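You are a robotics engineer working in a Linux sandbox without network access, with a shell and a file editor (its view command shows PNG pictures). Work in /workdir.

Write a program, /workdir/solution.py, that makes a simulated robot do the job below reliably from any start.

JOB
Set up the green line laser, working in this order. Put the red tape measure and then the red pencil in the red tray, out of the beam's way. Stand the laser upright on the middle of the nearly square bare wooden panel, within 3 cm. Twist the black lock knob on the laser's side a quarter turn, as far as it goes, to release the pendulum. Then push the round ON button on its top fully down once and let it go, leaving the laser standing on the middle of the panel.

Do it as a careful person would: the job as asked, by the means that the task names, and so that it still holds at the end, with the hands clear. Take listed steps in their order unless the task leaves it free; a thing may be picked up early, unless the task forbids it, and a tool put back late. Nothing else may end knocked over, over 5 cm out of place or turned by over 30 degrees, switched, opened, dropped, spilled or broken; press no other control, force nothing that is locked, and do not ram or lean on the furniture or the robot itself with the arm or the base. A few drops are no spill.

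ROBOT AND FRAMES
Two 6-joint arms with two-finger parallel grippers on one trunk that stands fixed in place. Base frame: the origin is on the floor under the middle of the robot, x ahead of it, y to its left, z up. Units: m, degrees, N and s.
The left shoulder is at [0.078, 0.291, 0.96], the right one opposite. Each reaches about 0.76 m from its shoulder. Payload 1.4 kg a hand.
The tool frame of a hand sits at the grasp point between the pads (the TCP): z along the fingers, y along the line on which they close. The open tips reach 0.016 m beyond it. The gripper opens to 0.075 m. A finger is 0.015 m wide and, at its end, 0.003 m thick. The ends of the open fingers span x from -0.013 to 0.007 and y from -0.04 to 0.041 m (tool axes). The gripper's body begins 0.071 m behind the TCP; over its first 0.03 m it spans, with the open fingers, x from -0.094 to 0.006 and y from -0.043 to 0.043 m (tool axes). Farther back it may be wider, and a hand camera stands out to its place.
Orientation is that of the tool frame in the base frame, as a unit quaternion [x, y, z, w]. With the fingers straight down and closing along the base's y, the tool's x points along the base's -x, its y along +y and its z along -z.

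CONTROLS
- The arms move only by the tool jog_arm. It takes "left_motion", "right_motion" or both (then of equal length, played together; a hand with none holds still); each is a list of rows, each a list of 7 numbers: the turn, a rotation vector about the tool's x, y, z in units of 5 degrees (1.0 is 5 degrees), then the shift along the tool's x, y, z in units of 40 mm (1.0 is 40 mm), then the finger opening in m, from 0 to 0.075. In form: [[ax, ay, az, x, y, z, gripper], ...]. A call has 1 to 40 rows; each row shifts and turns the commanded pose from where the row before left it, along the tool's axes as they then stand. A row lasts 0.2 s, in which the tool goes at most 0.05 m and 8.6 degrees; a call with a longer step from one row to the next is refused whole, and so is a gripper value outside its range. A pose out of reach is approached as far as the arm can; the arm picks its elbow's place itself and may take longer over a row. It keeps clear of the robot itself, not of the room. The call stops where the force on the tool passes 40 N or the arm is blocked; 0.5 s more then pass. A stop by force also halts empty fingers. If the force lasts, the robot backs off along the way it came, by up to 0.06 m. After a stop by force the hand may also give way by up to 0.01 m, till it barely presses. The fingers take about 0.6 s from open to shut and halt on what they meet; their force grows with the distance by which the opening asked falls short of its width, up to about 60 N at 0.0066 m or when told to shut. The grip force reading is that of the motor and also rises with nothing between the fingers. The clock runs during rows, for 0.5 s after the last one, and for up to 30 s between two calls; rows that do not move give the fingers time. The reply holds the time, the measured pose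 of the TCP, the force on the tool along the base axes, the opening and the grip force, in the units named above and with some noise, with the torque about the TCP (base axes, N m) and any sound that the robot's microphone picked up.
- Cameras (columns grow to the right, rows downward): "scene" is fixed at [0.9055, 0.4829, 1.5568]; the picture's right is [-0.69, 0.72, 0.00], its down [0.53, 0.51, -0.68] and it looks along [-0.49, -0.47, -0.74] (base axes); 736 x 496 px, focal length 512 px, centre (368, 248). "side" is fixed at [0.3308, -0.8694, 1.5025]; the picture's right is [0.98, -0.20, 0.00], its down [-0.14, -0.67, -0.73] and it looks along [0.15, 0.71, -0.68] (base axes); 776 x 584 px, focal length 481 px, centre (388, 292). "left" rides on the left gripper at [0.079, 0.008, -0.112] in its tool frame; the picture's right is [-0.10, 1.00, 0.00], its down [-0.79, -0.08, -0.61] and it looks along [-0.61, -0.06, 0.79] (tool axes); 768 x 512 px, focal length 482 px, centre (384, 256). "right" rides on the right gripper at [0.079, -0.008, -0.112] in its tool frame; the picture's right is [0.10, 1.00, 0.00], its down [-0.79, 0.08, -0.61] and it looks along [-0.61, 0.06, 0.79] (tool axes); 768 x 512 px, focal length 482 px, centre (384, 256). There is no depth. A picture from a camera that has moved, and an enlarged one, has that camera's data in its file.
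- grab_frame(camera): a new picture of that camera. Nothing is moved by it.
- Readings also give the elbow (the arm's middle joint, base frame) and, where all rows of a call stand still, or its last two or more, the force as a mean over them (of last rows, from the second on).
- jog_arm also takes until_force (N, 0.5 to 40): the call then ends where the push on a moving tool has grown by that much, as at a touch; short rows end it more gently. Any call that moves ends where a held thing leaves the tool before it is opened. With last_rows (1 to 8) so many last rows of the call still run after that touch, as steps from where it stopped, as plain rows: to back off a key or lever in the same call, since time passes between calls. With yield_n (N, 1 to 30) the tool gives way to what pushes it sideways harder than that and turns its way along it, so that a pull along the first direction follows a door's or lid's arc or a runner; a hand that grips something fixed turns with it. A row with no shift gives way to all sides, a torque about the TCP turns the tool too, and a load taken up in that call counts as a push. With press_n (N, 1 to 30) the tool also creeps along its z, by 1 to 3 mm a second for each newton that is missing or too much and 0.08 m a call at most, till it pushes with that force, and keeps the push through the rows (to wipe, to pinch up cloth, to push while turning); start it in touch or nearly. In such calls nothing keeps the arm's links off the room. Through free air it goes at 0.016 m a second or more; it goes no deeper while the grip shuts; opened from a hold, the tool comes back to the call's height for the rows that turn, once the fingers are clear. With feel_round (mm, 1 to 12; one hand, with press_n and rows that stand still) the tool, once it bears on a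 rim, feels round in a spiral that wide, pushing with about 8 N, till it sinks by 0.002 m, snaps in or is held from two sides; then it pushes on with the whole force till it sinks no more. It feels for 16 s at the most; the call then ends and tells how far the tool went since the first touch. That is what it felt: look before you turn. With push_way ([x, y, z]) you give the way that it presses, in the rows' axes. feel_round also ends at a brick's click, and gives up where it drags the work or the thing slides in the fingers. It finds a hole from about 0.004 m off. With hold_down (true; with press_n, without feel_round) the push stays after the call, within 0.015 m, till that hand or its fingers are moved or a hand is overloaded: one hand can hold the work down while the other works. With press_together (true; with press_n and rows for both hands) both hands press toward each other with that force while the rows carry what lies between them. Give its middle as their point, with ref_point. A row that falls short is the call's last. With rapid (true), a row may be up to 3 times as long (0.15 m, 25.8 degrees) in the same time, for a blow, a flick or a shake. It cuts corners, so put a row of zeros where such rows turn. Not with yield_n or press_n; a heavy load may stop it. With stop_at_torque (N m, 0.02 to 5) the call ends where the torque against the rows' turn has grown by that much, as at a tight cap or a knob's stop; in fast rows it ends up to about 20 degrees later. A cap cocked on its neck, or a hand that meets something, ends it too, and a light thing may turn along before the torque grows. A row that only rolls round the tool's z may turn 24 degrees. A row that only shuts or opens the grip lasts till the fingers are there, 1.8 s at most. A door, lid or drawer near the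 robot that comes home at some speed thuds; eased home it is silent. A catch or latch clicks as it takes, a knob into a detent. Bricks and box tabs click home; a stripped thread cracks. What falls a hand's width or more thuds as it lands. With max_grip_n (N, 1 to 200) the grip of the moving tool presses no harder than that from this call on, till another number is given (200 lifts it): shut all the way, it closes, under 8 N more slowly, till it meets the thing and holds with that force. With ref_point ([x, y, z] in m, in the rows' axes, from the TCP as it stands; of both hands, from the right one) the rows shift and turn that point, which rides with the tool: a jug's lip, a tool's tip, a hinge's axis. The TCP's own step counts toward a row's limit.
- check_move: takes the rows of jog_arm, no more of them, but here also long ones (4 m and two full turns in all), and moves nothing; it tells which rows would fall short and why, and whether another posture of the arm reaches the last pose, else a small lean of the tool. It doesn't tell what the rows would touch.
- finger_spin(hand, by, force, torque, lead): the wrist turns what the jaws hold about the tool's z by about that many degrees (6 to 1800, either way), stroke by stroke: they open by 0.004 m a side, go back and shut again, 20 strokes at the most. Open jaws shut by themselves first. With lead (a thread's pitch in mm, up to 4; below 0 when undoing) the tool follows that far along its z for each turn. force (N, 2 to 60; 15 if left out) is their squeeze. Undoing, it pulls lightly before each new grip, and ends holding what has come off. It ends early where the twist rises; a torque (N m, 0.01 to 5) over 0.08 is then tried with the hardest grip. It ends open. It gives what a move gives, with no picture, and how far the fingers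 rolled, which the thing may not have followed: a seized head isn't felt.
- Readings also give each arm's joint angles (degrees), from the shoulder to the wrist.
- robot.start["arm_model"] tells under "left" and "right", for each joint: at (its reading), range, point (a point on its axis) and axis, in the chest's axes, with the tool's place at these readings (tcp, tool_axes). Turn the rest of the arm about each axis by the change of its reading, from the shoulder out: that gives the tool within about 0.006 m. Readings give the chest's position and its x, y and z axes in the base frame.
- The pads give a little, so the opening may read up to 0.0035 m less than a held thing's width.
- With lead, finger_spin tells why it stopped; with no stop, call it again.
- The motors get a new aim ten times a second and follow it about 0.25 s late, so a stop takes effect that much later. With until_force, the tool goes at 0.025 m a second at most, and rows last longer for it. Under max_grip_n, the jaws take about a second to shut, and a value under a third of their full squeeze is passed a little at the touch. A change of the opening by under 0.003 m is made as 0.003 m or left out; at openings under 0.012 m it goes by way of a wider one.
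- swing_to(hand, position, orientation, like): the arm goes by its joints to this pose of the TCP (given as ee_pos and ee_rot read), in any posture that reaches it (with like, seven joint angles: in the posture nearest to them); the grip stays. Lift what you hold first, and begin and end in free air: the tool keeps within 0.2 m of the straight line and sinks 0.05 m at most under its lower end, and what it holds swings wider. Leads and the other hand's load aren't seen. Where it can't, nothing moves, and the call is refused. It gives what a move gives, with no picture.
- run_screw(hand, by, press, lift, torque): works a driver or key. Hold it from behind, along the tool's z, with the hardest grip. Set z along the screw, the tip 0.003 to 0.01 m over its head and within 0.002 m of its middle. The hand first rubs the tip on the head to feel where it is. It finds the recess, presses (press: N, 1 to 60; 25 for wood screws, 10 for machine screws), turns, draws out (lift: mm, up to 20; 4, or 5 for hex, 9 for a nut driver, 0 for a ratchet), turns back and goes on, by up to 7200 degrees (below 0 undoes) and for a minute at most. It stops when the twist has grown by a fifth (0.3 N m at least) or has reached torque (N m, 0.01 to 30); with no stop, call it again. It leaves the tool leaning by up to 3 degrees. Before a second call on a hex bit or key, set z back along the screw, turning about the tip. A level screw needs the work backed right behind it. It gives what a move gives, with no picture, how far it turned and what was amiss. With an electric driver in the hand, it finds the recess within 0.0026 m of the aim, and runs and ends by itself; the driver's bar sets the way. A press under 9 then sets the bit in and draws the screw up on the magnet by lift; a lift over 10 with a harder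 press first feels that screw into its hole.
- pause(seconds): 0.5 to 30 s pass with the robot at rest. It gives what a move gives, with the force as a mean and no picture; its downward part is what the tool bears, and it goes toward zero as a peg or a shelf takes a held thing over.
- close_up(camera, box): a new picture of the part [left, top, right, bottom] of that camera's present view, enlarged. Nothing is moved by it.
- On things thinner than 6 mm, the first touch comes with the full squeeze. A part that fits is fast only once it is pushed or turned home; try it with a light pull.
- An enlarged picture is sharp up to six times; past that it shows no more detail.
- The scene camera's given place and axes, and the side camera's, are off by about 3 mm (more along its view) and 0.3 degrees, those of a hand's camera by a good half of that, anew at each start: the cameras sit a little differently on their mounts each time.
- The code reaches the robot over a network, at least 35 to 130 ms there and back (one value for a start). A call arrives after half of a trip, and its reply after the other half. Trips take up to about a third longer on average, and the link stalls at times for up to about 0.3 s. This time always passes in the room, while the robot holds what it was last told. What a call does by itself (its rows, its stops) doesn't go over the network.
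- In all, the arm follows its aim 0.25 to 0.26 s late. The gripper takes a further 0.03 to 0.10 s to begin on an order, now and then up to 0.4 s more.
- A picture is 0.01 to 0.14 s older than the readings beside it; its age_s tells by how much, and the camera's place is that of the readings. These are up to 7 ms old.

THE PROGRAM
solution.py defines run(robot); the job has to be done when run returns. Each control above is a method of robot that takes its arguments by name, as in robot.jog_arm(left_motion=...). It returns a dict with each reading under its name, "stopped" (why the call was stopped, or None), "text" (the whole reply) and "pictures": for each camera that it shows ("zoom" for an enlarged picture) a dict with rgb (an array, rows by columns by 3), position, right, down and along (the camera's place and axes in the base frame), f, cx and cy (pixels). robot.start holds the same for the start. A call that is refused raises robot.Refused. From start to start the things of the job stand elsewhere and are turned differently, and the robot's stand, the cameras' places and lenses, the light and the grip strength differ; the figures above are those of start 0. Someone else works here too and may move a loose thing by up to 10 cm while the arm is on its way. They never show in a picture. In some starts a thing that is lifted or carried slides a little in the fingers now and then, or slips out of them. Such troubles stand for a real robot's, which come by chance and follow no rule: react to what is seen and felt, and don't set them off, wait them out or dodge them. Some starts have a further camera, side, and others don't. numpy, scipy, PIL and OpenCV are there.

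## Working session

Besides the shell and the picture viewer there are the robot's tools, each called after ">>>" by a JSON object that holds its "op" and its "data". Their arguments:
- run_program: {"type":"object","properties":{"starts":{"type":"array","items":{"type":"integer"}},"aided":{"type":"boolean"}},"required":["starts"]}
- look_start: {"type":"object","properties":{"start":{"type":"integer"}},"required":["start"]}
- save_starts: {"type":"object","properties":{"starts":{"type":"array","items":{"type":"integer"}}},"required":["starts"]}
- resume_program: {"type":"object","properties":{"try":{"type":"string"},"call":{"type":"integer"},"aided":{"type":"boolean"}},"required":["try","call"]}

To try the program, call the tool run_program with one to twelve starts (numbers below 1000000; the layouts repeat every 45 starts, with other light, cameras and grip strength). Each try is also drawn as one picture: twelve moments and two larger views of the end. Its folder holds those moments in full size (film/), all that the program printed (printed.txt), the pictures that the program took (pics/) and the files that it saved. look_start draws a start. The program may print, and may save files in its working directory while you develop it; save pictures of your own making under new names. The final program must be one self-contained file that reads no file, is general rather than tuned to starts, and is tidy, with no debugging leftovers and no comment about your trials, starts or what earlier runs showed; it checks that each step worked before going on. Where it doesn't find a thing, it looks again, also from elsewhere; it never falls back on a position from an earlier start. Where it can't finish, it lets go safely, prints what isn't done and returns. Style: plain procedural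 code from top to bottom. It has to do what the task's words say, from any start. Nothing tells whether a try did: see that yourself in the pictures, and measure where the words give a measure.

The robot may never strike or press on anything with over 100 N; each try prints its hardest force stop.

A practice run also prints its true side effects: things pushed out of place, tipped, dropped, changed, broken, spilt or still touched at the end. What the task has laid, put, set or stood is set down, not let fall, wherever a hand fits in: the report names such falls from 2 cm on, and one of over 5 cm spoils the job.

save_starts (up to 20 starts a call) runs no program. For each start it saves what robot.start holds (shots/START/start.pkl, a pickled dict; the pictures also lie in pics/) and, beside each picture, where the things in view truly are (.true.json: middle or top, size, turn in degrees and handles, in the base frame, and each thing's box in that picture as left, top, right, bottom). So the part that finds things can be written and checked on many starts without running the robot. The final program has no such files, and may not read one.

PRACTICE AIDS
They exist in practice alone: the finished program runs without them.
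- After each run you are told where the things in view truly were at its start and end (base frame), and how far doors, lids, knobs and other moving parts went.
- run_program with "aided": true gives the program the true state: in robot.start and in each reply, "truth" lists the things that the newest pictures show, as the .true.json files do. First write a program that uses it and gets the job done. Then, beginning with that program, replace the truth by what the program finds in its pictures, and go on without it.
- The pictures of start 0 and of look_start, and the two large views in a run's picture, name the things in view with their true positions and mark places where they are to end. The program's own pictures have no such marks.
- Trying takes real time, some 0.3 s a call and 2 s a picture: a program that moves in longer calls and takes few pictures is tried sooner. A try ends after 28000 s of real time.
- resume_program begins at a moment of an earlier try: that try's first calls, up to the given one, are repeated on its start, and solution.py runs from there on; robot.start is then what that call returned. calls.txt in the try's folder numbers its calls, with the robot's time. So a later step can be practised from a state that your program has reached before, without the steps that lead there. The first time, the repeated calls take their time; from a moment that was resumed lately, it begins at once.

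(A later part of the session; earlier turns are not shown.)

>>> {"op": "run_program", "data": {"starts": [321,322,324,153,166,179,327,328,329,330,331,332]}}

```text
start 321: the program ran to its end; ended at 249 s after 199 calls; force stops 0; side effects: none; picture: runs/029_start321/film.png
truly, at the start (base frame, m): tape measure middle [0.658, -0.255, 0.737], turned 8.0 degrees; coffee pod tray middle [0.535, -0.474, 0.745], turned -85.0 degrees; carpenter's pencil middle [0.45, -0.133, 0.724], turned 100.0 degrees; line laser middle [0.549, 0.278, 0.77], turned -176.0 degrees; bare wood panel middle [0.578, -0.01, 0.729], turned -1.0 degrees; laser pendulum lock middle [0.545, 0.332, 0.778], turned to 0.0 degrees (shut 0.0, open 90.0); line laser power button middle [0.55, 0.263, 0.822], slid to -0.0 (shut 0.0, open 0.004)
truly, at the end (base frame, m): tape measure middle [0.506, -0.441, 0.741], turned 6.0 degrees; coffee pod tray middle [0.535, -0.474, 0.745], turned -85.0 degrees; carpenter's pencil middle [0.546, -0.512, 0.728], turned 35.0 degrees; line laser middle [0.577, -0.011, 0.788], turned -121.0 degrees; bare wood panel middle [0.578, -0.01, 0.729], turned -1.0 degrees; laser pendulum lock middle [0.53, 0.017, 0.796], turned to 90.0 degrees (shut 0.0, open 90.0); line laser power button middle [0.59, -0.019, 0.84], slid to -0.0 (shut 0.0, open 0.004)
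truly, parts that move: laser pendulum lock turns from 0 (shut) to 90 (open) degrees: 0 at the start, 0 to 90 on the way, 90 at the end; line laser power button slides from 0 (shut) to 4 (open) mm: -0 at the start, -0 to 4 on the way, -0 at the end; cordless orbital sander switch turns from 0 (shut) to 50 (open) degrees: -0 at the start, -0 to -0 on the way, -0 at the end; cordless orbital sander dust fan turns from 0 (shut) to 360 (open) degrees: 0 at the start, 0 to 0 on the way, 0 at the end; battery pack test button slides from 0 (shut) to 4 (open) mm: -0 at the start, -0 to -0 on the way, -0 at the end; battery pack release latch turns from 0 (shut) to 14 (open) degrees: -0 at the start, -0 to -0 on the way, -0 at the end; drywall screw slides from 0 (shut) to 21 (open) mm: 0 at the start, 0 to 21 on the way, 0 at the end; cordless drill driver trigger slides from 0 (shut) to 8 (open) mm: -0 at the start, -0 to -0 on the way, -0 at the end

start 322: the program ran to its end; ended at 247 s after 186 calls; force stops 0; side effects: none; picture: runs/029_start322/film.png
truly, at the start (base frame, m): tape measure middle [0.518, -0.212, 0.737], turned -96.0 degrees; coffee pod tray middle [0.483, -0.445, 0.745], turned 100.0 degrees; carpenter's pencil middle [0.468, -0.14, 0.724], turned 180.0 degrees; line laser middle [0.519, 0.253, 0.77], turned 156.0 degrees; bare wood panel middle [0.478, 0.005, 0.729], turned -117.0 degrees; laser pendulum lock middle [0.541, 0.302, 0.778], turned to 0.0 degrees (shut 0.0, open 90.0); line laser power button middle [0.513, 0.239, 0.822], slid to -0.0 (shut 0.0, open 0.004); cordless orbital sander switch middle [0.64, 0.16, 0.786], turned to -0.0 degrees (shut 0.0, open 50.0); cordless orbital sander dust fan middle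 [0.69, 0.16, 0.742], turned to 0.0 degrees (shut 0.0, open 360.0); battery pack test button middle [0.634, -0.41, 0.738], slid to -0.0 (shut 0.0, open 0.004); cordless orbital sander middle [0.721, 0.16, 0.779], turned -90.0 degrees
truly, at the end (base frame, m): tape measure middle [0.461, -0.495, 0.741], turned -96.0 degrees; coffee pod tray middle [0.485, -0.444, 0.745], turned 100.0 degrees; carpenter's pencil middle [0.521, -0.427, 0.728], turned 116.0 degrees; line laser middle [0.477, 0.004, 0.788], turned -129.0 degrees; bare wood panel middle [0.478, 0.005, 0.729], turned -117.0 degrees; laser pendulum lock middle [0.435, 0.038, 0.796], turned to 90.0 degrees (shut 0.0, open 90.0); line laser power button middle [0.489, -0.005, 0.84], slid to -0.0 (shut 0.0, open 0.004)
truly, parts that move: laser pendulum lock turns from 0 (shut) to 90 (open) degrees: 0 at the start, 0 to 90 on the way, 90 at the end; line laser power button slides from 0 (shut) to 4 (open) mm: -0 at the start, -0 to 4 on the way, -0 at the end; cordless orbital sander switch turns from 0 (shut) to 50 (open) degrees: -0 at the start, -0 to -0 on the way, -0 at the end; cordless orbital sander dust fan turns from 0 (shut) to 360 (open) degrees: 0 at the start, 0 to 0 on the way, 0 at the end; battery pack test button slides from 0 (shut) to 4 (open) mm: -0 at the start, -0 to -0 on the way, -0 at the end; drywall screw slides from 0 (shut) to 21 (open) mm: 0 at the start, 0 to 21 on the way, 21 at the end; battery pack release latch turns from 0 (shut) to 14 (open) degrees: -0 at the start, -0 to -0 on the way, -0 at the end; cordless drill driver trigger slides from 0 (shut) to 8 (open) mm: -0 at the start, -0 to -0 on the way, -0 at the end

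start 324: the program ran to its end; ended at 384 s after 284 calls; force stops 0; side effects: none; picture: runs/029_start324/film.png
truly, at the start (base frame, m): tape measure middle [0.414, -0.284, 0.737], turned 72.0 degrees; coffee pod tray middle [0.468, -0.53, 0.745], turned -82.0 degrees; carpenter's pencil middle [0.535, -0.265, 0.724], turned 54.0 degrees; line laser middle [0.53, 0.275, 0.77], turned 132.0 degrees; bare wood panel middle [0.538, -0.054, 0.729], turned -6.0 degrees; laser pendulum lock middle [0.57, 0.311, 0.778], turned to 0.0 degrees (shut 0.0, open 90.0); line laser power button middle [0.519, 0.265, 0.822], slid to -0.0 (shut 0.0, open 0.004)
truly, at the end (base frame, m): tape measure middle [0.511, -0.56, 0.741], turned 83.0 degrees; coffee pod tray middle [0.468, -0.53, 0.745], turned -82.0 degrees; carpenter's pencil middle [0.436, -0.541, 0.728], turned -82.0 degrees; line laser middle [0.533, -0.059, 0.788], turned -121.0 degrees; bare wood panel middle [0.538, -0.054, 0.729], turned -6.0 degrees; laser pendulum lock middle [0.487, -0.031, 0.796], turned to 90.0 degrees (shut 0.0, open 90.0); line laser power button middle [0.546, -0.067, 0.84], slid to -0.0 (shut 0.0, open 0.004)
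truly, parts that move: laser pendulum lock turns from 0 (shut) to 90 (open) degrees: 0 at the start, 0 to 90 on the way, 90 at the end; line laser power button slides from 0 (shut) to 4 (open) mm: -0 at the start, -0 to 4 on the way, -0 at the end; cordless orbital sander switch turns from 0 (shut) to 50 (open) degrees: -0 at the start, -0 to -0 on the way, -0 at the end; cordless orbital sander dust fan turns from 0 (shut) to 360 (open) degrees: 0 at the start, 0 to 0 on the way, 0 at the end; drywall screw slides from 0 (shut) to 21 (open) mm: 0 at the start, 0 to 21 on the way, 21 at the end; battery pack test button slides from 0 (shut) to 4 (open) mm: -0 at the start, -0 to -0 on the way, -0 at the end; battery pack release latch turns from 0 (shut) to 14 (open) degrees: -0 at the start, -0 to -0 on the way, -0 at the end; cordless drill driver trigger slides from 0 (shut) to 8 (open) mm: -0 at the start, -0 to -0 on the way, -0 at the end

start 153: the program ran to its end; ended at 270 s after 214 calls; force stops 0; side effects: none; picture: runs/029_start153/film.png
truly, at the start (base frame, m): tape measure middle [0.534, -0.189, 0.737], turned -4.0 degrees; coffee pod tray middle [0.459, -0.399, 0.745], turned 14.0 degrees; carpenter's pencil middle [0.405, -0.149, 0.724], turned 34.0 degrees; line laser middle [0.393, 0.342, 0.77], turned 167.0 degrees; bare wood panel middle [0.441, 0.047, 0.729], turned 102.0 degrees; laser pendulum lock middle [0.405, 0.395, 0.778], turned to 0.0 degrees (shut 0.0, open 90.0); line laser power button middle [0.39, 0.327, 0.822], slid to -0.0 (shut 0.0, open 0.004); cordless orbital sander switch middle [0.64, 0.21, 0.786], turned to -0.0 degrees (shut 0.0, open 50.0); battery pack test button middle [0.634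, -0.36, 0.738], slid to -0.0 (shut 0.0, open 0.004); battery pack middle [0.656, -0.33, 0.75], turned -90.0 degrees; battery pack release latch middle [0.652, -0.279, 0.75], turned to -0.0 degrees (shut 0.0, open 14.0); cordless orbital sander dust fan middle [0.69, 0.21, 0.742], turned to 0.0 degrees (shut 0.0, open 360.0); cordless orbital sander middle [0.721, 0.21, 0.779], turned -90.0 degrees
truly, at the end (base frame, m): tape measure middle [0.515, -0.406, 0.741], turned -1.0 degrees; coffee pod tray middle [0.457, -0.396, 0.745], turned 14.0 degrees; carpenter's pencil middle [0.454, -0.354, 0.728], turned 29.0 degrees; line laser middle [0.444, 0.045, 0.788], turned -53.0 degrees; bare wood panel middle [0.441, 0.047, 0.729], turned 102.0 degrees; laser pendulum lock middle [0.401, 0.013, 0.796], turned to 90.0 degrees (shut 0.0, open 90.0); line laser power button middle [0.456, 0.054, 0.84], slid to -0.0 (shut 0.0, open 0.004)
truly, parts that move: laser pendulum lock turns from 0 (shut) to 90 (open) degrees: 0 at the start, 0 to 90 on the way, 90 at the end; line laser power button slides from 0 (shut) to 4 (open) mm: -0 at the start, -0 to 4 on the way, -0 at the end; cordless orbital sander switch turns from 0 (shut) to 50 (open) degrees: -0 at the start, -0 to -0 on the way, -0 at the end; battery pack test button slides from 0 (shut) to 4 (open) mm: -0 at the start, -0 to -0 on the way, -0 at the end; battery pack release latch turns from 0 (shut) to 14 (open) degrees: -0 at the start, -0 to -0 on the way, -0 at the end; cordless orbital sander dust fan turns from 0 (shut) to 360 (open) degrees: 0 at the start, 0 to 0 on the way, 0 at the end; drywall screw slides from 0 (shut) to 21 (open) mm: 0 at the start, 0 to 21 on the way, 21 at the end; cordless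 drill driver trigger slides from 0 (shut) to 8 (open) mm: -0 at the start, -0 to -0 on the way, -0 at the end

start 166: the program ran to its end; ended at 368 s after 281 calls; force stops 0; side effects: drill was pushed out of place; pod tray was pushed out of place; picture: runs/029_start166/film.png
truly, at the start (base frame, m): tape measure middle [0.556, -0.231, 0.737], turned 108.0 degrees; coffee pod tray middle [0.52, -0.4, 0.745], turned 180.0 degrees; carpenter's pencil middle [0.483, -0.143, 0.724], turned 176.0 degrees; line laser middle [0.598, 0.302, 0.77], turned 158.0 degrees; bare wood panel middle [0.524, 0.026, 0.729], turned 106.0 degrees; laser pendulum lock middle [0.619, 0.352, 0.778], turned to 0.0 degrees (shut 0.0, open 90.0); line laser power button middle [0.592, 0.288, 0.822], slid to -0.0 (shut 0.0, open 0.004); cordless orbital sander switch middle [0.69, 0.16, 0.786], turned to -0.0 degrees (shut 0.0, open 50.0)
truly, at the end (base frame, m): tape measure middle [0.638, -0.403, 0.741], turned 170.0 degrees; coffee pod tray middle [0.572, -0.398, 0.745], turned -160.0 degrees; carpenter's pencil middle [0.549, -0.381, 0.728], turned -145.0 degrees; line laser middle [0.525, 0.023, 0.788], turned -61.0 degrees; bare wood panel middle [0.524, 0.026, 0.729], turned 106.0 degrees; laser pendulum lock middle [0.478, -0.003, 0.796], turned to 90.0 degrees (shut 0.0, open 90.0); line laser power button middle [0.538, 0.031, 0.84], slid to -0.0 (shut 0.0, open 0.004)
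truly, parts that move: laser pendulum lock turns from 0 (shut) to 90 (open) degrees: 0 at the start, 0 to 90 on the way, 90 at the end; line laser power button slides from 0 (shut) to 4 (open) mm: -0 at the start, -0 to 4 on the way, -0 at the end; cordless orbital sander switch turns from 0 (shut) to 50 (open) degrees: -0 at the start, -0 to -0 on the way, -0 at the end; cordless orbital sander dust fan turns from 0 (shut) to 360 (open) degrees: 0 at the start, 0 to 0 on the way, 0 at the end; drywall screw slides from 0 (shut) to 21 (open) mm: 0 at the start, 0 to 21 on the way, 0 at the end; battery pack test button slides from 0 (shut) to 4 (open) mm: -0 at the start, -0 to -0 on the way, -0 at the end; battery pack release latch turns from 0 (shut) to 14 (open) degrees: -0 at the start, -0 to -0 on the way, -0 at the end; cordless drill driver trigger slides from 0 (shut) to 8 (open) mm: -0 at the start, -0 to -0 on the way, -0 at the end

start 179: the program ran to its end; ended at 258 s after 201 calls; force stops 0; side effects: none; picture: runs/029_start179/film.png
truly, at the start (base frame, m): tape measure middle [0.48, -0.23, 0.737], turned 162.0 degrees; coffee pod tray middle [0.495, -0.422, 0.745], turned 177.0 degrees; carpenter's pencil middle [0.488, -0.14, 0.724], turned 162.0 degrees; line laser middle [0.485, 0.296, 0.77], turned -70.0 degrees; bare wood panel middle [0.528, 0.048, 0.729], turned 69.0 degrees; laser pendulum lock middle [0.434, 0.277, 0.778], turned to 0.0 degrees (shut 0.0, open 90.0); line laser power button middle [0.499, 0.301, 0.822], slid to -0.0 (shut 0.0, open 0.004); cordless orbital sander switch middle [0.69, 0.16, 0.786], turned to -0.0 degrees (shut 0.0, open 50.0)
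truly, at the end (base frame, m): tape measure middle [0.553, -0.442, 0.741], turned 163.0 degrees; coffee pod tray middle [0.495, -0.422, 0.745], turned 177.0 degrees; carpenter's pencil middle [0.489, -0.384, 0.728], turned 177.0 degrees; line laser middle [0.526, 0.052, 0.788], turned -122.0 degrees; bare wood panel middle [0.528, 0.048, 0.729], turned 69.0 degrees; laser pendulum lock middle [0.48, 0.08, 0.796], turned to 90.0 degrees (shut 0.0, open 90.0); line laser power button middle [0.539, 0.044, 0.84], slid to -0.0 (shut 0.0, open 0.004)
truly, parts that move: laser pendulum lock turns from 0 (shut) to 90 (open) degrees: 0 at the start, 0 to 90 on the way, 90 at the end; line laser power button slides from 0 (shut) to 4 (open) mm: -0 at the start, -0 to 4 on the way, -0 at the end; cordless orbital sander switch turns from 0 (shut) to 50 (open) degrees: -0 at the start, -0 to -0 on the way, -0 at the end; cordless orbital sander dust fan turns from 0 (shut) to 360 (open) degrees: 0 at the start, 0 to 0 on the way, 0 at the end; drywall screw slides from 0 (shut) to 21 (open) mm: 0 at the start, 0 to 21 on the way, 0 at the end; battery pack test button slides from 0 (shut) to 4 (open) mm: -0 at the start, -0 to -0 on the way, -0 at the end; battery pack release latch turns from 0 (shut) to 14 (open) degrees: -0 at the start, -0 to -0 on the way, -0 at the end; cordless drill driver trigger slides from 0 (shut) to 8 (open) mm: -0 at the start, -0 to -0 on the way, -0 at the end

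start 327: the program ran to its end; ended at 254 s after 188 calls; force stops 0; side effects: none; picture: runs/029_start327/film.png
truly, at the start (base frame, m): tape measure middle [0.438, -0.213, 0.737], turned 97.0 degrees; coffee pod tray middle [0.438, -0.451, 0.745], turned 67.0 degrees; carpenter's pencil middle [0.416, -0.147, 0.724], turned 178.0 degrees; line laser middle [0.473, 0.167, 0.77], turned 99.0 degrees; bare wood panel middle [0.48, -0.006, 0.729], turned 79.0 degrees; laser pendulum lock middle [0.527, 0.176, 0.778], turned to 0.0 degrees (shut 0.0, open 90.0); line laser power button middle [0.458, 0.164, 0.822], slid to -0.0 (shut 0.0, open 0.004); cordless orbital sander switch middle [0.64, 0.16, 0.786], turned to -0.0 degrees (shut 0.0, open 50.0); drywall screw middle [0.675, -0.14, 0.78], slid to 0.0 (shut 0.0, open 0.021); drywall screw middle [0.675, -0.22, 0.78], slid to 0.0 (shut 0.0, open 0.021); drywall screw middle [0.675, -0.06, 0.78], slid to 0.0 (shut 0.0, open 0.021)
truly, at the end (base frame, m): tape measure middle [0.484, -0.425, 0.741], turned 83.0 degrees; coffee pod tray middle [0.437, -0.451, 0.745], turned 67.0 degrees; carpenter's pencil middle [0.402, -0.452, 0.728], turned -113.0 degrees; line laser middle [0.478, -0.007, 0.788], turned -53.0 degrees; bare wood panel middle [0.48, -0.006, 0.729], turned 79.0 degrees; laser pendulum lock middle [0.435, -0.039, 0.796], turned to 90.0 degrees (shut 0.0, open 90.0); line laser power button middle [0.49, 0.002, 0.84], slid to -0.0 (shut 0.0, open 0.004)
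truly, parts that move: laser pendulum lock turns from 0 (shut) to 90 (open) degrees: 0 at the start, 0 to 90 on the way, 90 at the end; line laser power button slides from 0 (shut) to 4 (open) mm: -0 at the start, -0 to 4 on the way, -0 at the end; cordless orbital sander switch turns from 0 (shut) to 50 (open) degrees: -0 at the start, -0 to -0 on the way, -0 at the end; drywall screw slides from 0 (shut) to 21 (open) mm: 0 at the start, 0 to 21 on the way, 0 at the end; cordless orbital sander dust fan turns from 0 (shut) to 360 (open) degrees: 0 at the start, 0 to 0 on the way, 0 at the end; battery pack test button slides from 0 (shut) to 4 (open) mm: -0 at the start, -0 to -0 on the way, -0 at the end; battery pack release latch turns from 0 (shut) to 14 (open) degrees: -0 at the start, -0 to -0 on the way, -0 at the end; cordless drill driver trigger slides from 0 (shut) to 8 (open) mm: -0 at the start, -0 to -0 on the way, -0 at the end

start 328: the program ran to its end; ended at 248 s after 184 calls; force stops 0; side effects: none; picture: runs/029_start328/film.png
truly, at the start (base frame, m): tape measure middle [0.437, -0.231, 0.737], turned -60.0 degrees; coffee pod tray middle [0.458, -0.43, 0.745], turned -86.0 degrees; carpenter's pencil middle [0.55, -0.15, 0.724], turned -8.0 degrees; line laser middle [0.532, 0.212, 0.77], turned -138.0 degrees; bare wood panel middle [0.486, -0.009, 0.729], turned -6.0 degrees; laser pendulum lock middle [0.496, 0.252, 0.778], turned to 0.0 degrees (shut 0.0, open 90.0); line laser power button middle [0.542, 0.201, 0.822], slid to -0.0 (shut 0.0, open 0.004); cordless orbital sander switch middle [0.69, 0.16, 0.786], turned to -0.0 degrees (shut 0.0, open 50.0)
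truly, at the end (base frame, m): tape measure middle [0.494, -0.474, 0.741], turned -86.0 degrees; coffee pod tray middle [0.457, -0.43, 0.745], turned -86.0 degrees; carpenter's pencil middle [0.417, -0.442, 0.728], turned -87.0 degrees; line laser middle [0.486, -0.009, 0.788], turned -121.0 degrees; bare wood panel middle [0.486, -0.009, 0.729], turned -6.0 degrees; laser pendulum lock middle [0.44, 0.019, 0.796], turned to 90.0 degrees (shut 0.0, open 90.0); line laser power button middle [0.499, -0.017, 0.84], slid to -0.0 (shut 0.0, open 0.004)
truly, parts that move: laser pendulum lock turns from 0 (shut) to 90 (open) degrees: 0 at the start, 0 to 90 on the way, 90 at the end; line laser power button slides from 0 (shut) to 4 (open) mm: -0 at the start, -0 to 4 on the way, -0 at the end; cordless orbital sander switch turns from 0 (shut) to 50 (open) degrees: -0 at the start, -0 to -0 on the way, -0 at the end; drywall screw slides from 0 (shut) to 21 (open) mm: 0 at the start, 0 to 21 on the way, 0 at the end; cordless orbital sander dust fan turns from 0 (shut) to 360 (open) degrees: 0 at the start, 0 to 0 on the way, 0 at the end; battery pack test button slides from 0 (shut) to 4 (open) mm: -0 at the start, -0 to -0 on the way, -0 at the end; battery pack release latch turns from 0 (shut) to 14 (open) degrees: -0 at the start, -0 to -0 on the way, -0 at the end; cordless drill driver trigger slides from 0 (shut) to 8 (open) mm: -0 at the start, -0 to -0 on the way, -0 at the end

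start 329: the program ran to its end; ended at 277 s after 213 calls; force stops 0; side effects: none; picture: runs/029_start329/film.png
truly, at the start (base frame, m): tape measure middle [0.557, -0.311, 0.737], turned -150.0 degrees; coffee pod tray middle [0.569, -0.5, 0.745], turned 171.0 degrees; carpenter's pencil middle [0.687, -0.142, 0.724], turned 81.0 degrees; line laser middle [0.574, 0.239, 0.77], turned -69.0 degrees; bare wood panel middle [0.531, 0.019, 0.729], turned -173.0 degrees; laser pendulum lock middle [0.523, 0.219, 0.778], turned to 0.0 degrees (shut 0.0, open 90.0); line laser power button middle [0.588, 0.244, 0.822], slid to -0.0 (shut 0.0, open 0.004)
truly, at the end (base frame, m): tape measure middle [0.512, -0.469, 0.741], turned -174.0 degrees; coffee pod tray middle [0.57, -0.504, 0.745], turned 171.0 degrees; carpenter's pencil middle [0.571, -0.542, 0.728], turned 6.0 degrees; line laser middle [0.532, 0.022, 0.788], turned -121.0 degrees; bare wood panel middle [0.531, 0.019, 0.729], turned -173.0 degrees; laser pendulum lock middle [0.486, 0.05, 0.796], turned to 90.0 degrees (shut 0.0, open 90.0); line laser power button middle [0.545, 0.014, 0.84], slid to -0.0 (shut 0.0, open 0.004)
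truly, parts that move: laser pendulum lock turns from 0 (shut) to 90 (open) degrees: 0 at the start, 0 to 90 on the way, 90 at the end; line laser power button slides from 0 (shut) to 4 (open) mm: -0 at the start, -0 to 4 on the way, -0 at the end; cordless orbital sander switch turns from 0 (shut) to 50 (open) degrees: -0 at the start, -0 to -0 on the way, -0 at the end; cordless orbital sander dust fan turns from 0 (shut) to 360 (open) degrees: 0 at the start, 0 to 0 on the way, 0 at the end; drywall screw slides from 0 (shut) to 21 (open) mm: 0 at the start, 0 to 21 on the way, 0 at the end; battery pack test button slides from 0 (shut) to 4 (open) mm: -0 at the start, -0 to -0 on the way, -0 at the end; battery pack release latch turns from 0 (shut) to 14 (open) degrees: -0 at the start, -0 to -0 on the way, -0 at the end; cordless drill driver trigger slides from 0 (shut) to 8 (open) mm: -0 at the start, -0 to -0 on the way, -0 at the end

start 330: the program ran to its end; ended at 249 s after 183 calls; force stops 0; side effects: none; picture: runs/029_start330/film.png
truly, at the start (base frame, m): tape measure middle [0.475, -0.231, 0.737], turned 81.0 degrees; coffee pod tray middle [0.457, -0.42, 0.745], turned 15.0 degrees; carpenter's pencil middle [0.475, -0.167, 0.724], turned 180.0 degrees; line laser middle [0.41, 0.227, 0.77], turned -111.0 degrees; bare wood panel middle [0.472, 0.012, 0.729], turned 66.0 degrees; laser pendulum lock middle [0.359, 0.246, 0.778], turned to 0.0 degrees (shut 0.0, open 90.0); line laser power button middle [0.424, 0.222, 0.822], slid to -0.0 (shut 0.0, open 0.004); cordless orbital sander switch middle [0.64, 0.16, 0.786], turned to -0.0 degrees (shut 0.0, open 50.0); battery pack test button middle [0.634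, -0.41, 0.738], slid to -0.0 (shut 0.0, open 0.004)
truly, at the end (base frame, m): tape measure middle [0.52, -0.428, 0.741], turned 91.0 degrees; coffee pod tray middle [0.457, -0.42, 0.745], turned 15.0 degrees; carpenter's pencil middle [0.433, -0.441, 0.728], turned -120.0 degrees; line laser middle [0.473, 0.013, 0.788], turned -129.0 degrees; bare wood panel middle [0.472, 0.012, 0.729], turned 66.0 degrees; laser pendulum lock middle [0.431, 0.048, 0.796], turned to 90.0 degrees (shut 0.0, open 90.0); line laser power button middle [0.484, 0.004, 0.84], slid to -0.0 (shut 0.0, open 0.004)
truly, parts that move: laser pendulum lock turns from 0 (shut) to 90 (open) degrees: 0 at the start, 0 to 90 on the way, 90 at the end; line laser power button slides from 0 (shut) to 4 (open) mm: -0 at the start, -0 to 4 on the way, -0 at the end; cordless orbital sander switch turns from 0 (shut) to 50 (open) degrees: -0 at the start, -0 to -0 on the way, -0 at the end; battery pack test button slides from 0 (shut) to 4 (open) mm: -0 at the start, -0 to -0 on the way, -0 at the end; drywall screw slides from 0 (shut) to 21 (open) mm: 0 at the start, 0 to 21 on the way, 0 at the end; cordless orbital sander dust fan turns from 0 (shut) to 360 (open) degrees: 0 at the start, 0 to 0 on the way, 0 at the end; battery pack release latch turns from 0 (shut) to 14 (open) degrees: -0 at the start, -0 to -0 on the way, -0 at the end; cordless drill driver trigger slides from 0 (shut) to 8 (open) mm: -0 at the start, -0 to -0 on the way, -0 at the end

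start 331: the program ran to its end; ended at 267 s after 211 calls; force stops 0; side effects: none; picture: runs/029_start331/film.png
truly, at the start (base frame, m): tape measure middle [0.5, -0.254, 0.737], turned 80.0 degrees; coffee pod tray middle [0.519, -0.49, 0.745], turned -65.0 degrees; carpenter's pencil middle [0.518, -0.14, 0.724], turned -180.0 degrees; line laser middle [0.499, 0.286, 0.77], turned -136.0 degrees; bare wood panel middle [0.558, 0.0, 0.729], turned -179.0 degrees; laser pendulum lock middle [0.462, 0.325, 0.778], turned to 0.0 degrees (shut 0.0, open 90.0); line laser power button middle [0.509, 0.275, 0.822], slid to -0.0 (shut 0.0, open 0.004)
truly, at the end (base frame, m): tape measure middle [0.51, -0.539, 0.741], turned 100.0 degrees; coffee pod tray middle [0.519, -0.49, 0.745], turned -65.0 degrees; carpenter's pencil middle [0.553, -0.465, 0.728], turned 130.0 degrees; line laser middle [0.557, 0.003, 0.788], turned -120.0 degrees; bare wood panel middle [0.558, 0.0, 0.729], turned -179.0 degrees; laser pendulum lock middle [0.511, 0.03, 0.796], turned to 90.0 degrees (shut 0.0, open 90.0); line laser power button middle [0.57, -0.005, 0.84], slid to -0.0 (shut 0.0, open 0.004)
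truly, parts that move: laser pendulum lock turns from 0 (shut) to 90 (open) degrees: 0 at the start, 0 to 90 on the way, 90 at the end; line laser power button slides from 0 (shut) to 4 (open) mm: -0 at the start, -0 to 4 on the way, -0 at the end; cordless orbital sander switch turns from 0 (shut) to 50 (open) degrees: -0 at the start, -0 to -0 on the way, -0 at the end; cordless orbital sander dust fan turns from 0 (shut) to 360 (open) degrees: 0 at the start, 0 to 0 on the way, 0 at the end; drywall screw slides from 0 (shut) to 21 (open) mm: 0 at the start, 0 to 21 on the way, 0 at the end; battery pack test button slides from 0 (shut) to 4 (open) mm: -0 at the start, -0 to -0 on the way, -0 at the end; battery pack release latch turns from 0 (shut) to 14 (open) degrees: -0 at the start, -0 to -0 on the way, -0 at the end; cordless drill driver trigger slides from 0 (shut) to 8 (open) mm: -0 at the start, -0 to -0 on the way, -0 at the end

start 332: the program ran to its end; ended at 265 s after 192 calls; force stops 0; side effects: none; picture: runs/029_start332/film.png
truly, at the start (base frame, m): tape measure middle [0.497, -0.16, 0.737], turned -166.0 degrees; coffee pod tray middle [0.498, -0.356, 0.745], turned 86.0 degrees; carpenter's pencil middle [0.468, -0.09, 0.724], turned -180.0 degrees; line laser middle [0.407, 0.261, 0.77], turned -81.0 degrees; bare wood panel middle [0.477, 0.07, 0.729], turned -53.0 degrees; laser pendulum lock middle [0.353, 0.252, 0.778], turned to 0.0 degrees (shut 0.0, open 90.0); line laser power button middle [0.422, 0.263, 0.822], slid to -0.0 (shut 0.0, open 0.004); cordless orbital sander switch middle [0.64, 0.21, 0.786], turned to -0.0 degrees (shut 0.0, open 50.0); battery pack test button middle [0.634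, -0.36, 0.738], slid to -0.0 (shut 0.0, open 0.004)
truly, at the end (base frame, m): tape measure middle [0.464, -0.317, 0.741], turned 177.0 degrees; coffee pod tray middle [0.497, -0.355, 0.745], turned 86.0 degrees; carpenter's pencil middle [0.542, -0.377, 0.728], turned -109.0 degrees; line laser middle [0.476, 0.07, 0.788], turned -61.0 degrees; bare wood panel middle [0.477, 0.07, 0.729], turned -53.0 degrees; laser pendulum lock middle [0.428, 0.044, 0.796], turned to 90.0 degrees (shut 0.0, open 90.0); line laser power button middle [0.489, 0.077, 0.84], slid to -0.0 (shut 0.0, open 0.004)
truly, parts that move: laser pendulum lock turns from 0 (shut) to 90 (open) degrees: 0 at the start, 0 to 90 on the way, 90 at the end; line laser power button slides from 0 (shut) to 4 (open) mm: -0 at the start, -0 to 4 on the way, -0 at the end; cordless orbital sander switch turns from 0 (shut) to 50 (open) degrees: -0 at the start, -0 to -0 on the way, -0 at the end; battery pack test button slides from 0 (shut) to 4 (open) mm: -0 at the start, -0 to -0 on the way, -0 at the end; drywall screw slides from 0 (shut) to 21 (open) mm: 0 at the start, 0 to 21 on the way, 0 at the end; cordless orbital sander dust fan turns from 0 (shut) to 360 (open) degrees: 0 at the start, 0 to 0 on the way, 0 at the end; battery pack release latch turns from 0 (shut) to 14 (open) degrees: -0 at the start, -0 to -0 on the way, -0 at the end; cordless drill driver trigger slides from 0 (shut) to 8 (open) mm: -0 at the start, -0 to -0 on the way, -0 at the end
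```

```bash
cd /workdir/dev && export OMP_NUM_THREADS=1 && python an.py 29
```

```text
== 029_start153
   [47] confirm tape f482 0.0 [-0. 0. 0. 0.] [ 0.526 -0.198] 0.72 -4.4
   [49] failure noted
   [51] confirm tape f3137 0.0 [-0. 0. 0. 0.] [ 0.526 -0.198] 0.72 -4.4
   [71] down [-0.1 -0.3 9.6 0. -0.3 0.1] [-5.4, 1.8, 6.3] 0.067
   tar0.6/0.1 tar0.7/0.1 per0.8/0.5 r1.00 c304 lal2.0/0.5 c4 twr0.5 -45 45 c5 prl0.3 pT/-3.0 p1/-3.3 c5
== 029_start166
   [16] confirm pencil f634 0.7 [ 0.7 0.8 0. -0.1] [ 0.4881 -0.1492] 0.72 -3.9
   [49] confirm tape f482 0.31 [ 57.2 -18.6 0. -2.3] [ 0.6093 -0.2606] 0.72 -75.4
   [51] failure noted
   [53] confirm tape f3367 0.0 [0. 0. 0. 0.] [ 0.5522 -0.242 ] 0.72 -73.2
   [56] confirm tape f3365 0.33 [ -0.6 0.9 -0.1 -86.4] [ 0.7011 -0.3293] 0.722 -96.3
   [57] confirm tape f3388 0.31 [ -1. 0.4 0. -11.6] [0.8309 0.1465] 0.7213 -19.6
   [73] width tape 0.0029 [ 3.9 -5.8 -2.7]
   [74] pinch failed [ 2.1 1.8 -0.6]
   [76] failure noted
   [77] confirm tray f3388 0.71 [51.8 13.8 0. 23.7] [ 0.566 -0.3991] 0.723 23.5
   [78] confirm tape f3388 1.0 [40.7 40.7 0. 58.1] [ 0.6517 -0.2186] 0.7277 -16.6
   [96] confirm tray f3016 0.85 [ 0.8 -12.3 0. -3.5] [ 0.5667 -0.4113] 0.7238 19.9
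   [98] MOVED tray
   [103] down [ 8.9 -0.1 10.3 -0.4 -1.8 0.2] [0.2, 0.6, 0.4] 0.0671
   [174] hold 0.84 [-0.8 0.1 -4.3 0.7 1.3 -1.1] 0.0697
   [192] hold 0.48 [ 0.1 -1.4 0.6 -1.1 0.2 0.7] 0.0697
   side tar1.2/0.7 tar4.1/3.5 tar3.4/2.6 per0.7/0.3 r1.00 c290 lal3.8/0.5 c6 lar0.8/0.5 c4 twr0.1 -45 45 c3 prl1.0 pT/-3.8 p1/-4.5 c3
== 029_start179
   [75] confirm pencil f482 0.0 [-0. 0. 0. -0.] [ 0.4937 -0.1442] 0.72 -18.5
   [75] confirm pencil f482 0.0 [0. 0. 0. 0.] [ 0.4083 -0.1157] 0.72 -18.5
   [75] confirm pencil f482 0.0 [-0. 0. 0. 0.] [ 0.4463 -0.1284] 0.72 -18.5
   [75] confirm pencil f482 0.0 [-0. 0. 0. 0.] [ 0.5411 -0.16 ] 0.72 -18.5
   [75] confirm pencil f482 0.0 [-0. 0. 0. 0.] [ 0.5791 -0.1727] 0.72 -18.5
   [77] failure noted
   [79] confirm pencil f3435 0.0 [ 0. 0. 0. -0.] [ 0.4937 -0.1442] 0.72 -18.5
   [173] turned [-3.9 -4.6 4.2 -0.5 -0.3 -0.7] 0.0074 [-4.1, 2.8, 6.2] [-0.15, 0.49, -0.11]
   tar0.7/0.2 per0.6/0.3 per0.7/0.3 r1.00 c249 lal0.4/0.1 c2 twl0.1 -45 45 c2 prl1.0 pT/-3.2 p1/-3.6 c1
== 029_start321
   [61] down [ 9.6 -3.6 11.4 -0.7 -2.4 0.3] [-1.5, 1.1, 5.1] 0.0671
   [66] miss [ 1.4 4.6 -2.1 0.3 -0.2 0. ] 42
   tar0.7/0.3 per2.0/0.6 r1.00 c289 lal1.3/1.1 c1 twl0.0 -44 45 c1 prr2.2 pT/-2.6 p1/-3.1 c1
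== 029_start322
   tar0.2/0.2 per0.7/0.3 r1.00 c252 lal2.8/1.4 c1 twl0.2 -45 45 c0 prr0.8 pT/-3.1 p1/-3.3 c0
== 029_start324
   [50] confirm tape f482 0.06 [ 24.7 -3. 0. -18.8] [ 0.4405 -0.2814] 0.7206 52.1
   [52] failure noted
   [54] confirm tape f2250 0.0 [ 0. -0. 0. 0.] [ 0.4158 -0.2784] 0.72 70.9
   [81] miss [ 1.7 6.3 -3.5 0.7 0.4 0. ] 99
   [193] BLOCKED [-18.5 -3.7 -19. ]
   [197] hold 0.67 [ -5.5 7.7 -42.6 5.9 3. -2.8] 0.0705
   [241] miss [ 4.4 2.2 -1.4 0.2 -0. 0.3] 57
   [253] turned [-2.6 -5.5 4.7 -0.4 -0.4 -0.9] 0.0075 [-2.7, 3.4, 4.6] [-0.01, 0.43, -0.05]
   side tar0.3/0.2 tar0.5/0.3 per1.1/0.5 r1.00 c326 lal3.6/0.9 c7 lar0.9/0.5 c38 lar0.3/0.2 c6 twl0.0 -45 45 c9 prr1.0 pT/-2.6 p1/-3.3 c8
== 029_start327
   [45] confirm tape f2270 0.84 [ 0.2 0.1 0. -2.2] [ 0.4366 -0.2154] 0.7231 -85.8
   side tar0.3/0.2 per0.8/0.4 r1.00 c174 lal2.2/0.4 c3 twr0.6 -45 45 c1 prl0.7 pT/-3.6 p1/-3.5 c1
== 029_start328
   [156] turned [-1.4 -6.6 4.2 -0.4 -0. -0.9] 0.0077 [-5.3, 4.6, 7.6] [-0.23, 0.58, -0.16]
   tar0.6/0.4 per1.0/0.2 r1.00 c227 lal0.5/0.3 c3 twl0.2 -45 45 c1 prr0.8 pT/-2.1 p1/-2.6 c1
== 029_start329
   [71] shove pencil 1.5 0 40
   [83] shoved [ 4.1 -0.1 3.3] [9.4, 1.0, -2.3]
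   [87] confirm pencil f2911 0.0 [ 0. -0. 0. 0.] [ 0.6891 -0.1476] 0.72 80.1
   side tar0.8/0.3 per32.5/6.4 per2.0/0.7 r1.00 c222 lal0.4/0.1 c1 twl0.1 -44 45 c2 prl1.3 pT/-2.1 p1/-3.4 c2
== 029_start330
   tar0.6/0.2 per0.6/0.2 r1.00 c226 lal0.6/0.1 c5 twl0.3 -45 45 c5 prl0.6 pT/-2.9 p1/-3.3 c6
== 029_start331
   [14] confirm tray f802 1.0 [ 1. -14.8 0. 0.2] [ 0.5181 -0.5024] 0.7226 115.0
   [14] confirm tape f802 1.0 [ 0.5 -12.1 0. 0.6] [ 0.4991 -0.2642] 0.7203 79.5
   [65] miss [ 0.5 4.9 -1.5 0.3 0.3 -0.3] 38
   [96] confirm laser f482 0.19 [-27.9 25. -0.3 3.8] [0.4706 0.3128] 0.7197 -132.8
   [96] failure noted
   [99] confirm laser f2651 0.26 [-39.9 36.2 0.3 4.5] [0.4586 0.324 ] 0.7202 -132.1
   side tar0.3/0.1 per0.7/0.3 r1.00 c291 lal0.4/0.4 c359 lal0.6/0.5 c1 twl0.0 -45 45 c2 prr2.0 pT/-3.1 p1/-3.3 c3
== 029_start332
   [95] confirm laser f482 0.24 [ 8. -21.3 -3. 3.4] [0.4093 0.2365] 0.7195 -76.8
   [95] failure noted
   [98] confirm laser f3435 0.04 [ -4.2 -21.6 -2.4 -0.8] [0.3971 0.2362] 0.7201 -81.1
   tar0.4/0.3 per0.8/0.3 r1.00 c207 lal0.6/0.0 c188 lal0.7/0.1 c4 twr0.4 -45 45 c4 prl0.4 pT/-2.8 p1/-3.3 c4
```

View /workdir/runs/029_start166/film.png

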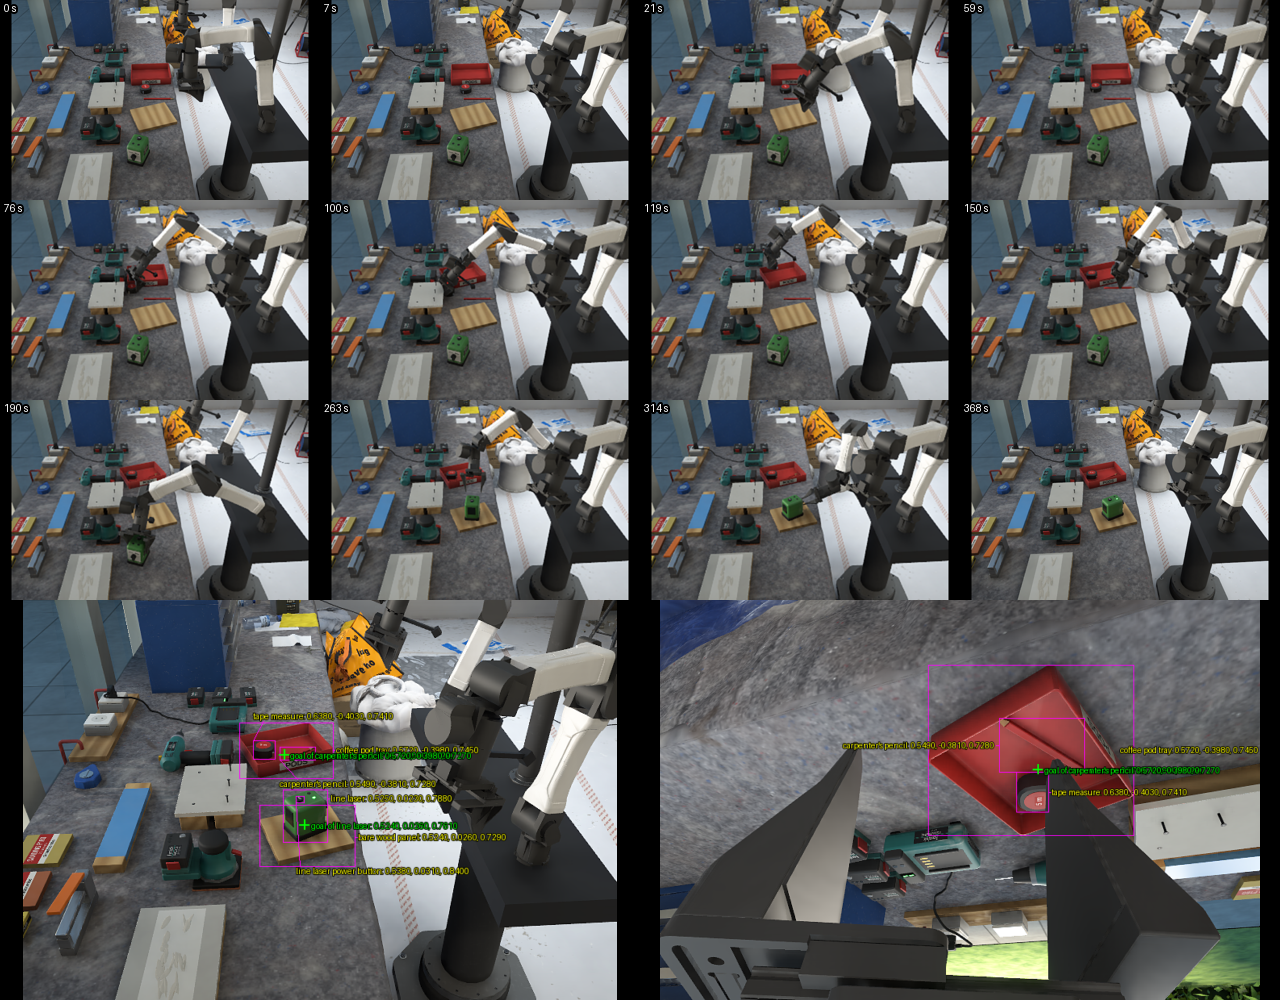

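```bash
cd /workdir/dev && export OMP_NUM_THREADS=1 && cat dv.sh lg.py mv.py t9.py; ./dv.sh 29_166 44 105; ls ../runs/029_start166 | head -80; ls ../runs/029_start166/film
```

```text
#!/bin/bash
# dv.sh run_start from to
grep -v 'located\|mount\|settle\| miss' /workdir/runs/$(printf %03d ${1%_*})_start${1#*_}/dev.txt | cut -c1-170 | awk -F'[][]' -v a=${2:-0} -v b=${3:-9999} '$2>=a && $2<=b || !/^\[/'
import pickle,sys
from common import rundir
L=pickle.load(open(rundir(sys.argv[1])+'/log.pkl','rb'))
for i in range(int(sys.argv[2]),int(sys.argv[3])+1):
    n,kw,rr=L[i]
    if n!='jog_arm': print(i,n,kw.get('camera')); continue
    h='left' if 'left_motion' in kw else 'right'
    print(i,h[0],len(kw.get(h+'_motion',[])),rr.get('time_s'),rr.get(h+'_ee_pos'),rr.get(h+'_grip_width'),rr.get(h+'_wrist_force'),rr.get(h+'_moment'),rr.get('stopped') or '',rr.get('heard') or '', 'OOR' if 'out of reach' in rr['text'] else '')
import sys,glob,cv2,os
from common import montage,label
fs=[f for a in sys.argv[3:] for f in sorted(glob.glob(a))]
w=int(sys.argv[2])
cv2.imwrite('/workdir/dev/z.png',montage([label(cv2.resize(cv2.imread(f),(w,w*2//3),interpolation=cv2.INTER_AREA),os.path.basename(f)[:-4]) for f in fs],int(sys.argv[1])))
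from lib import *
ims=[]
for a in sys.argv[2:]:
    k,r=a.split(':'); f=glob.glob(rundir(k)+'/r%03d*.pkl'%int(r))[0]
    v,d=replay(f); name=d['name']; pose=d['prior']
    m,P=refine(v,name,d['known'],pose,*d['args'])
    allowed = outside_tray(v, name, d['known'])
    around = filled(v, pose, THINGS[name].body, 0.012 / pixel_size(v, pose)) & allowed
    area = (filled(v, pose, THINGS[name].body) & allowed & v.clear).sum()
    mask = colour_mask(v, THINGS[name].colour, around, area) & allowed
    c=placed(P,THINGS[name].body).mean(0); R=float(sys.argv[1])
    ims.append(label(crop(v,c,R,380,[(P,p,(255,255,0)) for p in visible_parts(v,name,P)]),f'{a} {m:.2f}'))
    v.rgb=np.dstack([mask]*3).astype(np.float32)*0.6+0.2*v.rgb
    ims.append(crop(v,c,R,380,[(P,p,(255,255,0)) for p in visible_parts(v,name,P)]))
save('z.png',montage(ims,4))
[46] confirm tape f482 1.0 [ 0.2 -1.4  0.  -0.2] [ 0.5522 -0.242 ] 0.7234 -73.2
[49] confirm tape f482 0.31 [ 57.2 -18.6   0.   -2.3] [ 0.6093 -0.2606] 0.72 -75.4
[51] failure noted
[52] confirm tray f3388 0.71 [ 0.   0.1  0.  -0. ] [ 0.5142 -0.4128] 0.7251 -0.2
[53] confirm tape f3367 0.0 [0. 0. 0. 0.] [ 0.5522 -0.242 ] 0.72 -73.2
[56] confirm tape f3365 0.33 [ -0.6   0.9  -0.1 -86.4] [ 0.7011 -0.3293] 0.722 -96.3
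[57] confirm tape f3388 0.31 [ -1.    0.4   0.  -11.6] [0.8309 0.1465] 0.7213 -19.6
[59] confirm tape f3193 1.0 [ -1.1  -1.5  -1.2 -75.6] [ 0.6118 -0.2613] 0.7284 -76.5
[59] plan tape right 4.1 3.5 -11 [ 0.574 -0.391  0.724]
[62] confirm tape f482 1.0 [-1.4  1.6  0.   2. ] [ 0.6104 -0.2598] 0.7226 -74.5
[65] confirm tape f482 1.0 [ 0.4 -0.1  0.  -0.1] [ 0.6108 -0.2599] 0.722 -74.6
[68] confirm tape f482 0.99 [ 0.1  0.6  0.  -0.1] [ 0.611  -0.2593] 0.7224 -74.7
[73] width tape 0.0029 [ 3.9 -5.8 -2.7]
[74] pinch failed [ 2.1  1.8 -0.6]
[76] failure noted
[77] confirm tray f3388 0.71 [51.8 13.8  0.  23.7] [ 0.566  -0.3991] 0.723 23.5
[78] confirm tape f3388 1.0 [40.7 40.7  0.  58.1] [ 0.6517 -0.2186] 0.7277 -16.6
[78] plan tape right 3.4 2.6 10 [ 0.63  -0.395  0.724]
[81] confirm tape f482 1.0 [ 1.6 -0.2  0.   0.2] [ 0.6533 -0.2188] 0.7241 -16.4
[84] confirm tape f482 0.95 [ 1.3 -2.3  0.  -0.8] [ 0.6546 -0.2211] 0.7238 -17.2
[87] confirm tape f482 0.93 [ 0.1 -0.2  0.   1. ] [ 0.6547 -0.2213] 0.7236 -16.2
[92] width tape 0.0676 [2.1 1.7 1.9]
[96] confirm tray f3016 0.85 [  0.8 -12.3   0.   -3.5] [ 0.5667 -0.4113] 0.7238 19.9
[98] MOVED tray
[100] confirm tray f3058 0.86 [-0.1  0.1  0.   0. ] [ 0.5666 -0.4112] 0.7239 20.0
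[100] carried 0.0671 [-3.3  0.3 -1.5]
[103] down [ 8.9 -0.1 10.3 -0.4 -1.8  0.2] [0.2, 0.6, 0.4] 0.0671
[104] relaxed [ 8.6 -0.2 10.1 -0.4 -1.8  0.2] [-1.8, 0.3, 0.9]
calls.txt
dev.txt
film
film.png
lags.pkl
log.pkl
pics
printed.txt
r004_01.pkl
r006_02.pkl
r008_03.pkl
r010_04.pkl
r012_05.pkl
r014_06.pkl
r016_07.pkl
r016_08.pkl
r016_09.pkl
r016_10.pkl
r016_11.pkl
r016_12.pkl
r016_13.pkl
r016_14.pkl
r016_15.pkl
r016_16.pkl
r042_17.pkl
r043_18.pkl
r046_19.pkl
r049_20.pkl
r052_21.pkl
r053_22.pkl
r056_23.pkl
r057_24.pkl
r059_25.pkl
r062_26.pkl
r065_27.pkl
r068_28.pkl
r077_29.pkl
r078_30.pkl
r081_31.pkl
r084_32.pkl
r087_33.pkl
r096_34.pkl
r100_35.pkl
r108_36.pkl
r109_37.pkl
r110_38.pkl
r113_39.pkl
r116_40.pkl
r119_41.pkl
r125_42.pkl
r135_43.pkl
r136_44.pkl
r139_45.pkl
r142_46.pkl
r145_47.pkl
r155_48.pkl
r155_49.pkl
r155_50.pkl
r159_51.pkl
r159_52.pkl
r159_53.pkl
r162_54.pkl
r162_55.pkl
r162_56.pkl
r165_57.pkl
r165_58.pkl
r165_59.pkl
r168_60.pkl
r168_61.pkl
r168_62.pkl
r171_63.pkl
r171_64.pkl
r171_65.pkl
r174_66.pkl
r174_67.pkl
r174_68.pkl
r177_69.pkl
r177_70.pkl
r177_71.pkl
r180_72.pkl
00_0s.png
01_7s.png
02_21s.png
03_59s.png
04_76s.png
05_100s.png
06_119s.png
07_150s.png
08_190s.png
09_263s.png
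10_314s.png
11_368s.png
```

```bash
cd /workdir/dev && export OMP_NUM_THREADS=1 && python lg.py 29_166 56 80
```

```text
56 close_up scene
57 close_up scene
58 grab_frame side
59 close_up side
60 r 13 63.6 [0.5218, -0.299, 0.8638] 0.0749 [-0.7, -0.7, 1.8] [-0.01, 0.06, -0.03]   
61 r 1 64.4 [0.5217, -0.299, 0.8637] 0.0749 [-0.6, 0.4, 2.1] [-0.03, 0.02, -0.04]   
62 grab_frame right
63 r 7 67.3 [0.5774, -0.2715, 0.7816] 0.0749 [-1.2, 0.0, 2.2] [-0.02, 0.14, 0.04]   
64 r 1 68.2 [0.5781, -0.2715, 0.7816] 0.0749 [-3.6, -0.8, 2.2] [0.01, 0.07, 0.0]   
65 grab_frame right
66 r 2 70.1 [0.5902, -0.2694, 0.7739] 0.0749 [-8.4, -0.8, 3.5] [0.01, -0.02, 0.0]   
67 r 1 70.9 [0.5905, -0.2694, 0.7739] 0.0749 [-4.9, -0.8, 2.2] [0.02, 0.04, 0.01]   
68 grab_frame right
69 r 1 72.5 [0.5903, -0.2628, 0.7714] 0.0749 [-8.1, -1.4, 1.7] [-0.05, -0.09, -0.05]   
70 r 1 73.3 [0.5901, -0.2636, 0.7718] 0.0749 [3.5, -0.2, -1.4] [-0.04, -0.05, -0.08]   
71 r 8 75.8 [0.6195, -0.2516, 0.7371] 0.0749 [5.7, -0.2, -0.1] [-0.04, 0.07, 0.0]   
72 r 1 76.6 [0.6167, -0.2515, 0.7343] 0.0749 [4.3, -1.5, 1.5] [-0.2, -0.02, -0.1]   
73 r 4 78.4 [0.6154, -0.2578, 0.7346] 0.0029 [-1.5, -1.7, 3.2] [0.05, 0.4, -0.12]   
74 r 4 80.2 [0.6143, -0.2498, 0.7342] 0.0749 [1.1, -0.8, 2.9] [-0.12, 0.06, -0.02]   
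75 r 2 81.1 [0.6147, -0.2501, 0.7344] 0.0749 [4.1, -0.3, -0.2] [-0.12, 0.01, -0.12]   
76 r 10 83.8 [0.5757, -0.2687, 0.7841] 0.0749 [5.2, 0.5, -1.9] [-0.01, -0.05, -0.06]   
77 close_up scene
78 close_up scene
79 r 14 87.8 [0.5536, -0.1833, 0.8646] 0.0749 [-8.2, -2.4, -0.1] [-0.02, 0.09, -0.01]   
80 r 1 88.6 [0.5535, -0.1831, 0.8647] 0.0749 [-4.4, -1.1, -0.3] [0.01, 0.06, 0.01]   
```

```bash
cd /workdir/dev && export OMP_NUM_THREADS=1 && python mv.py 3 600 '../runs/029_start166/v0[4-8]*.jpg'
```

```text
(no output)
```

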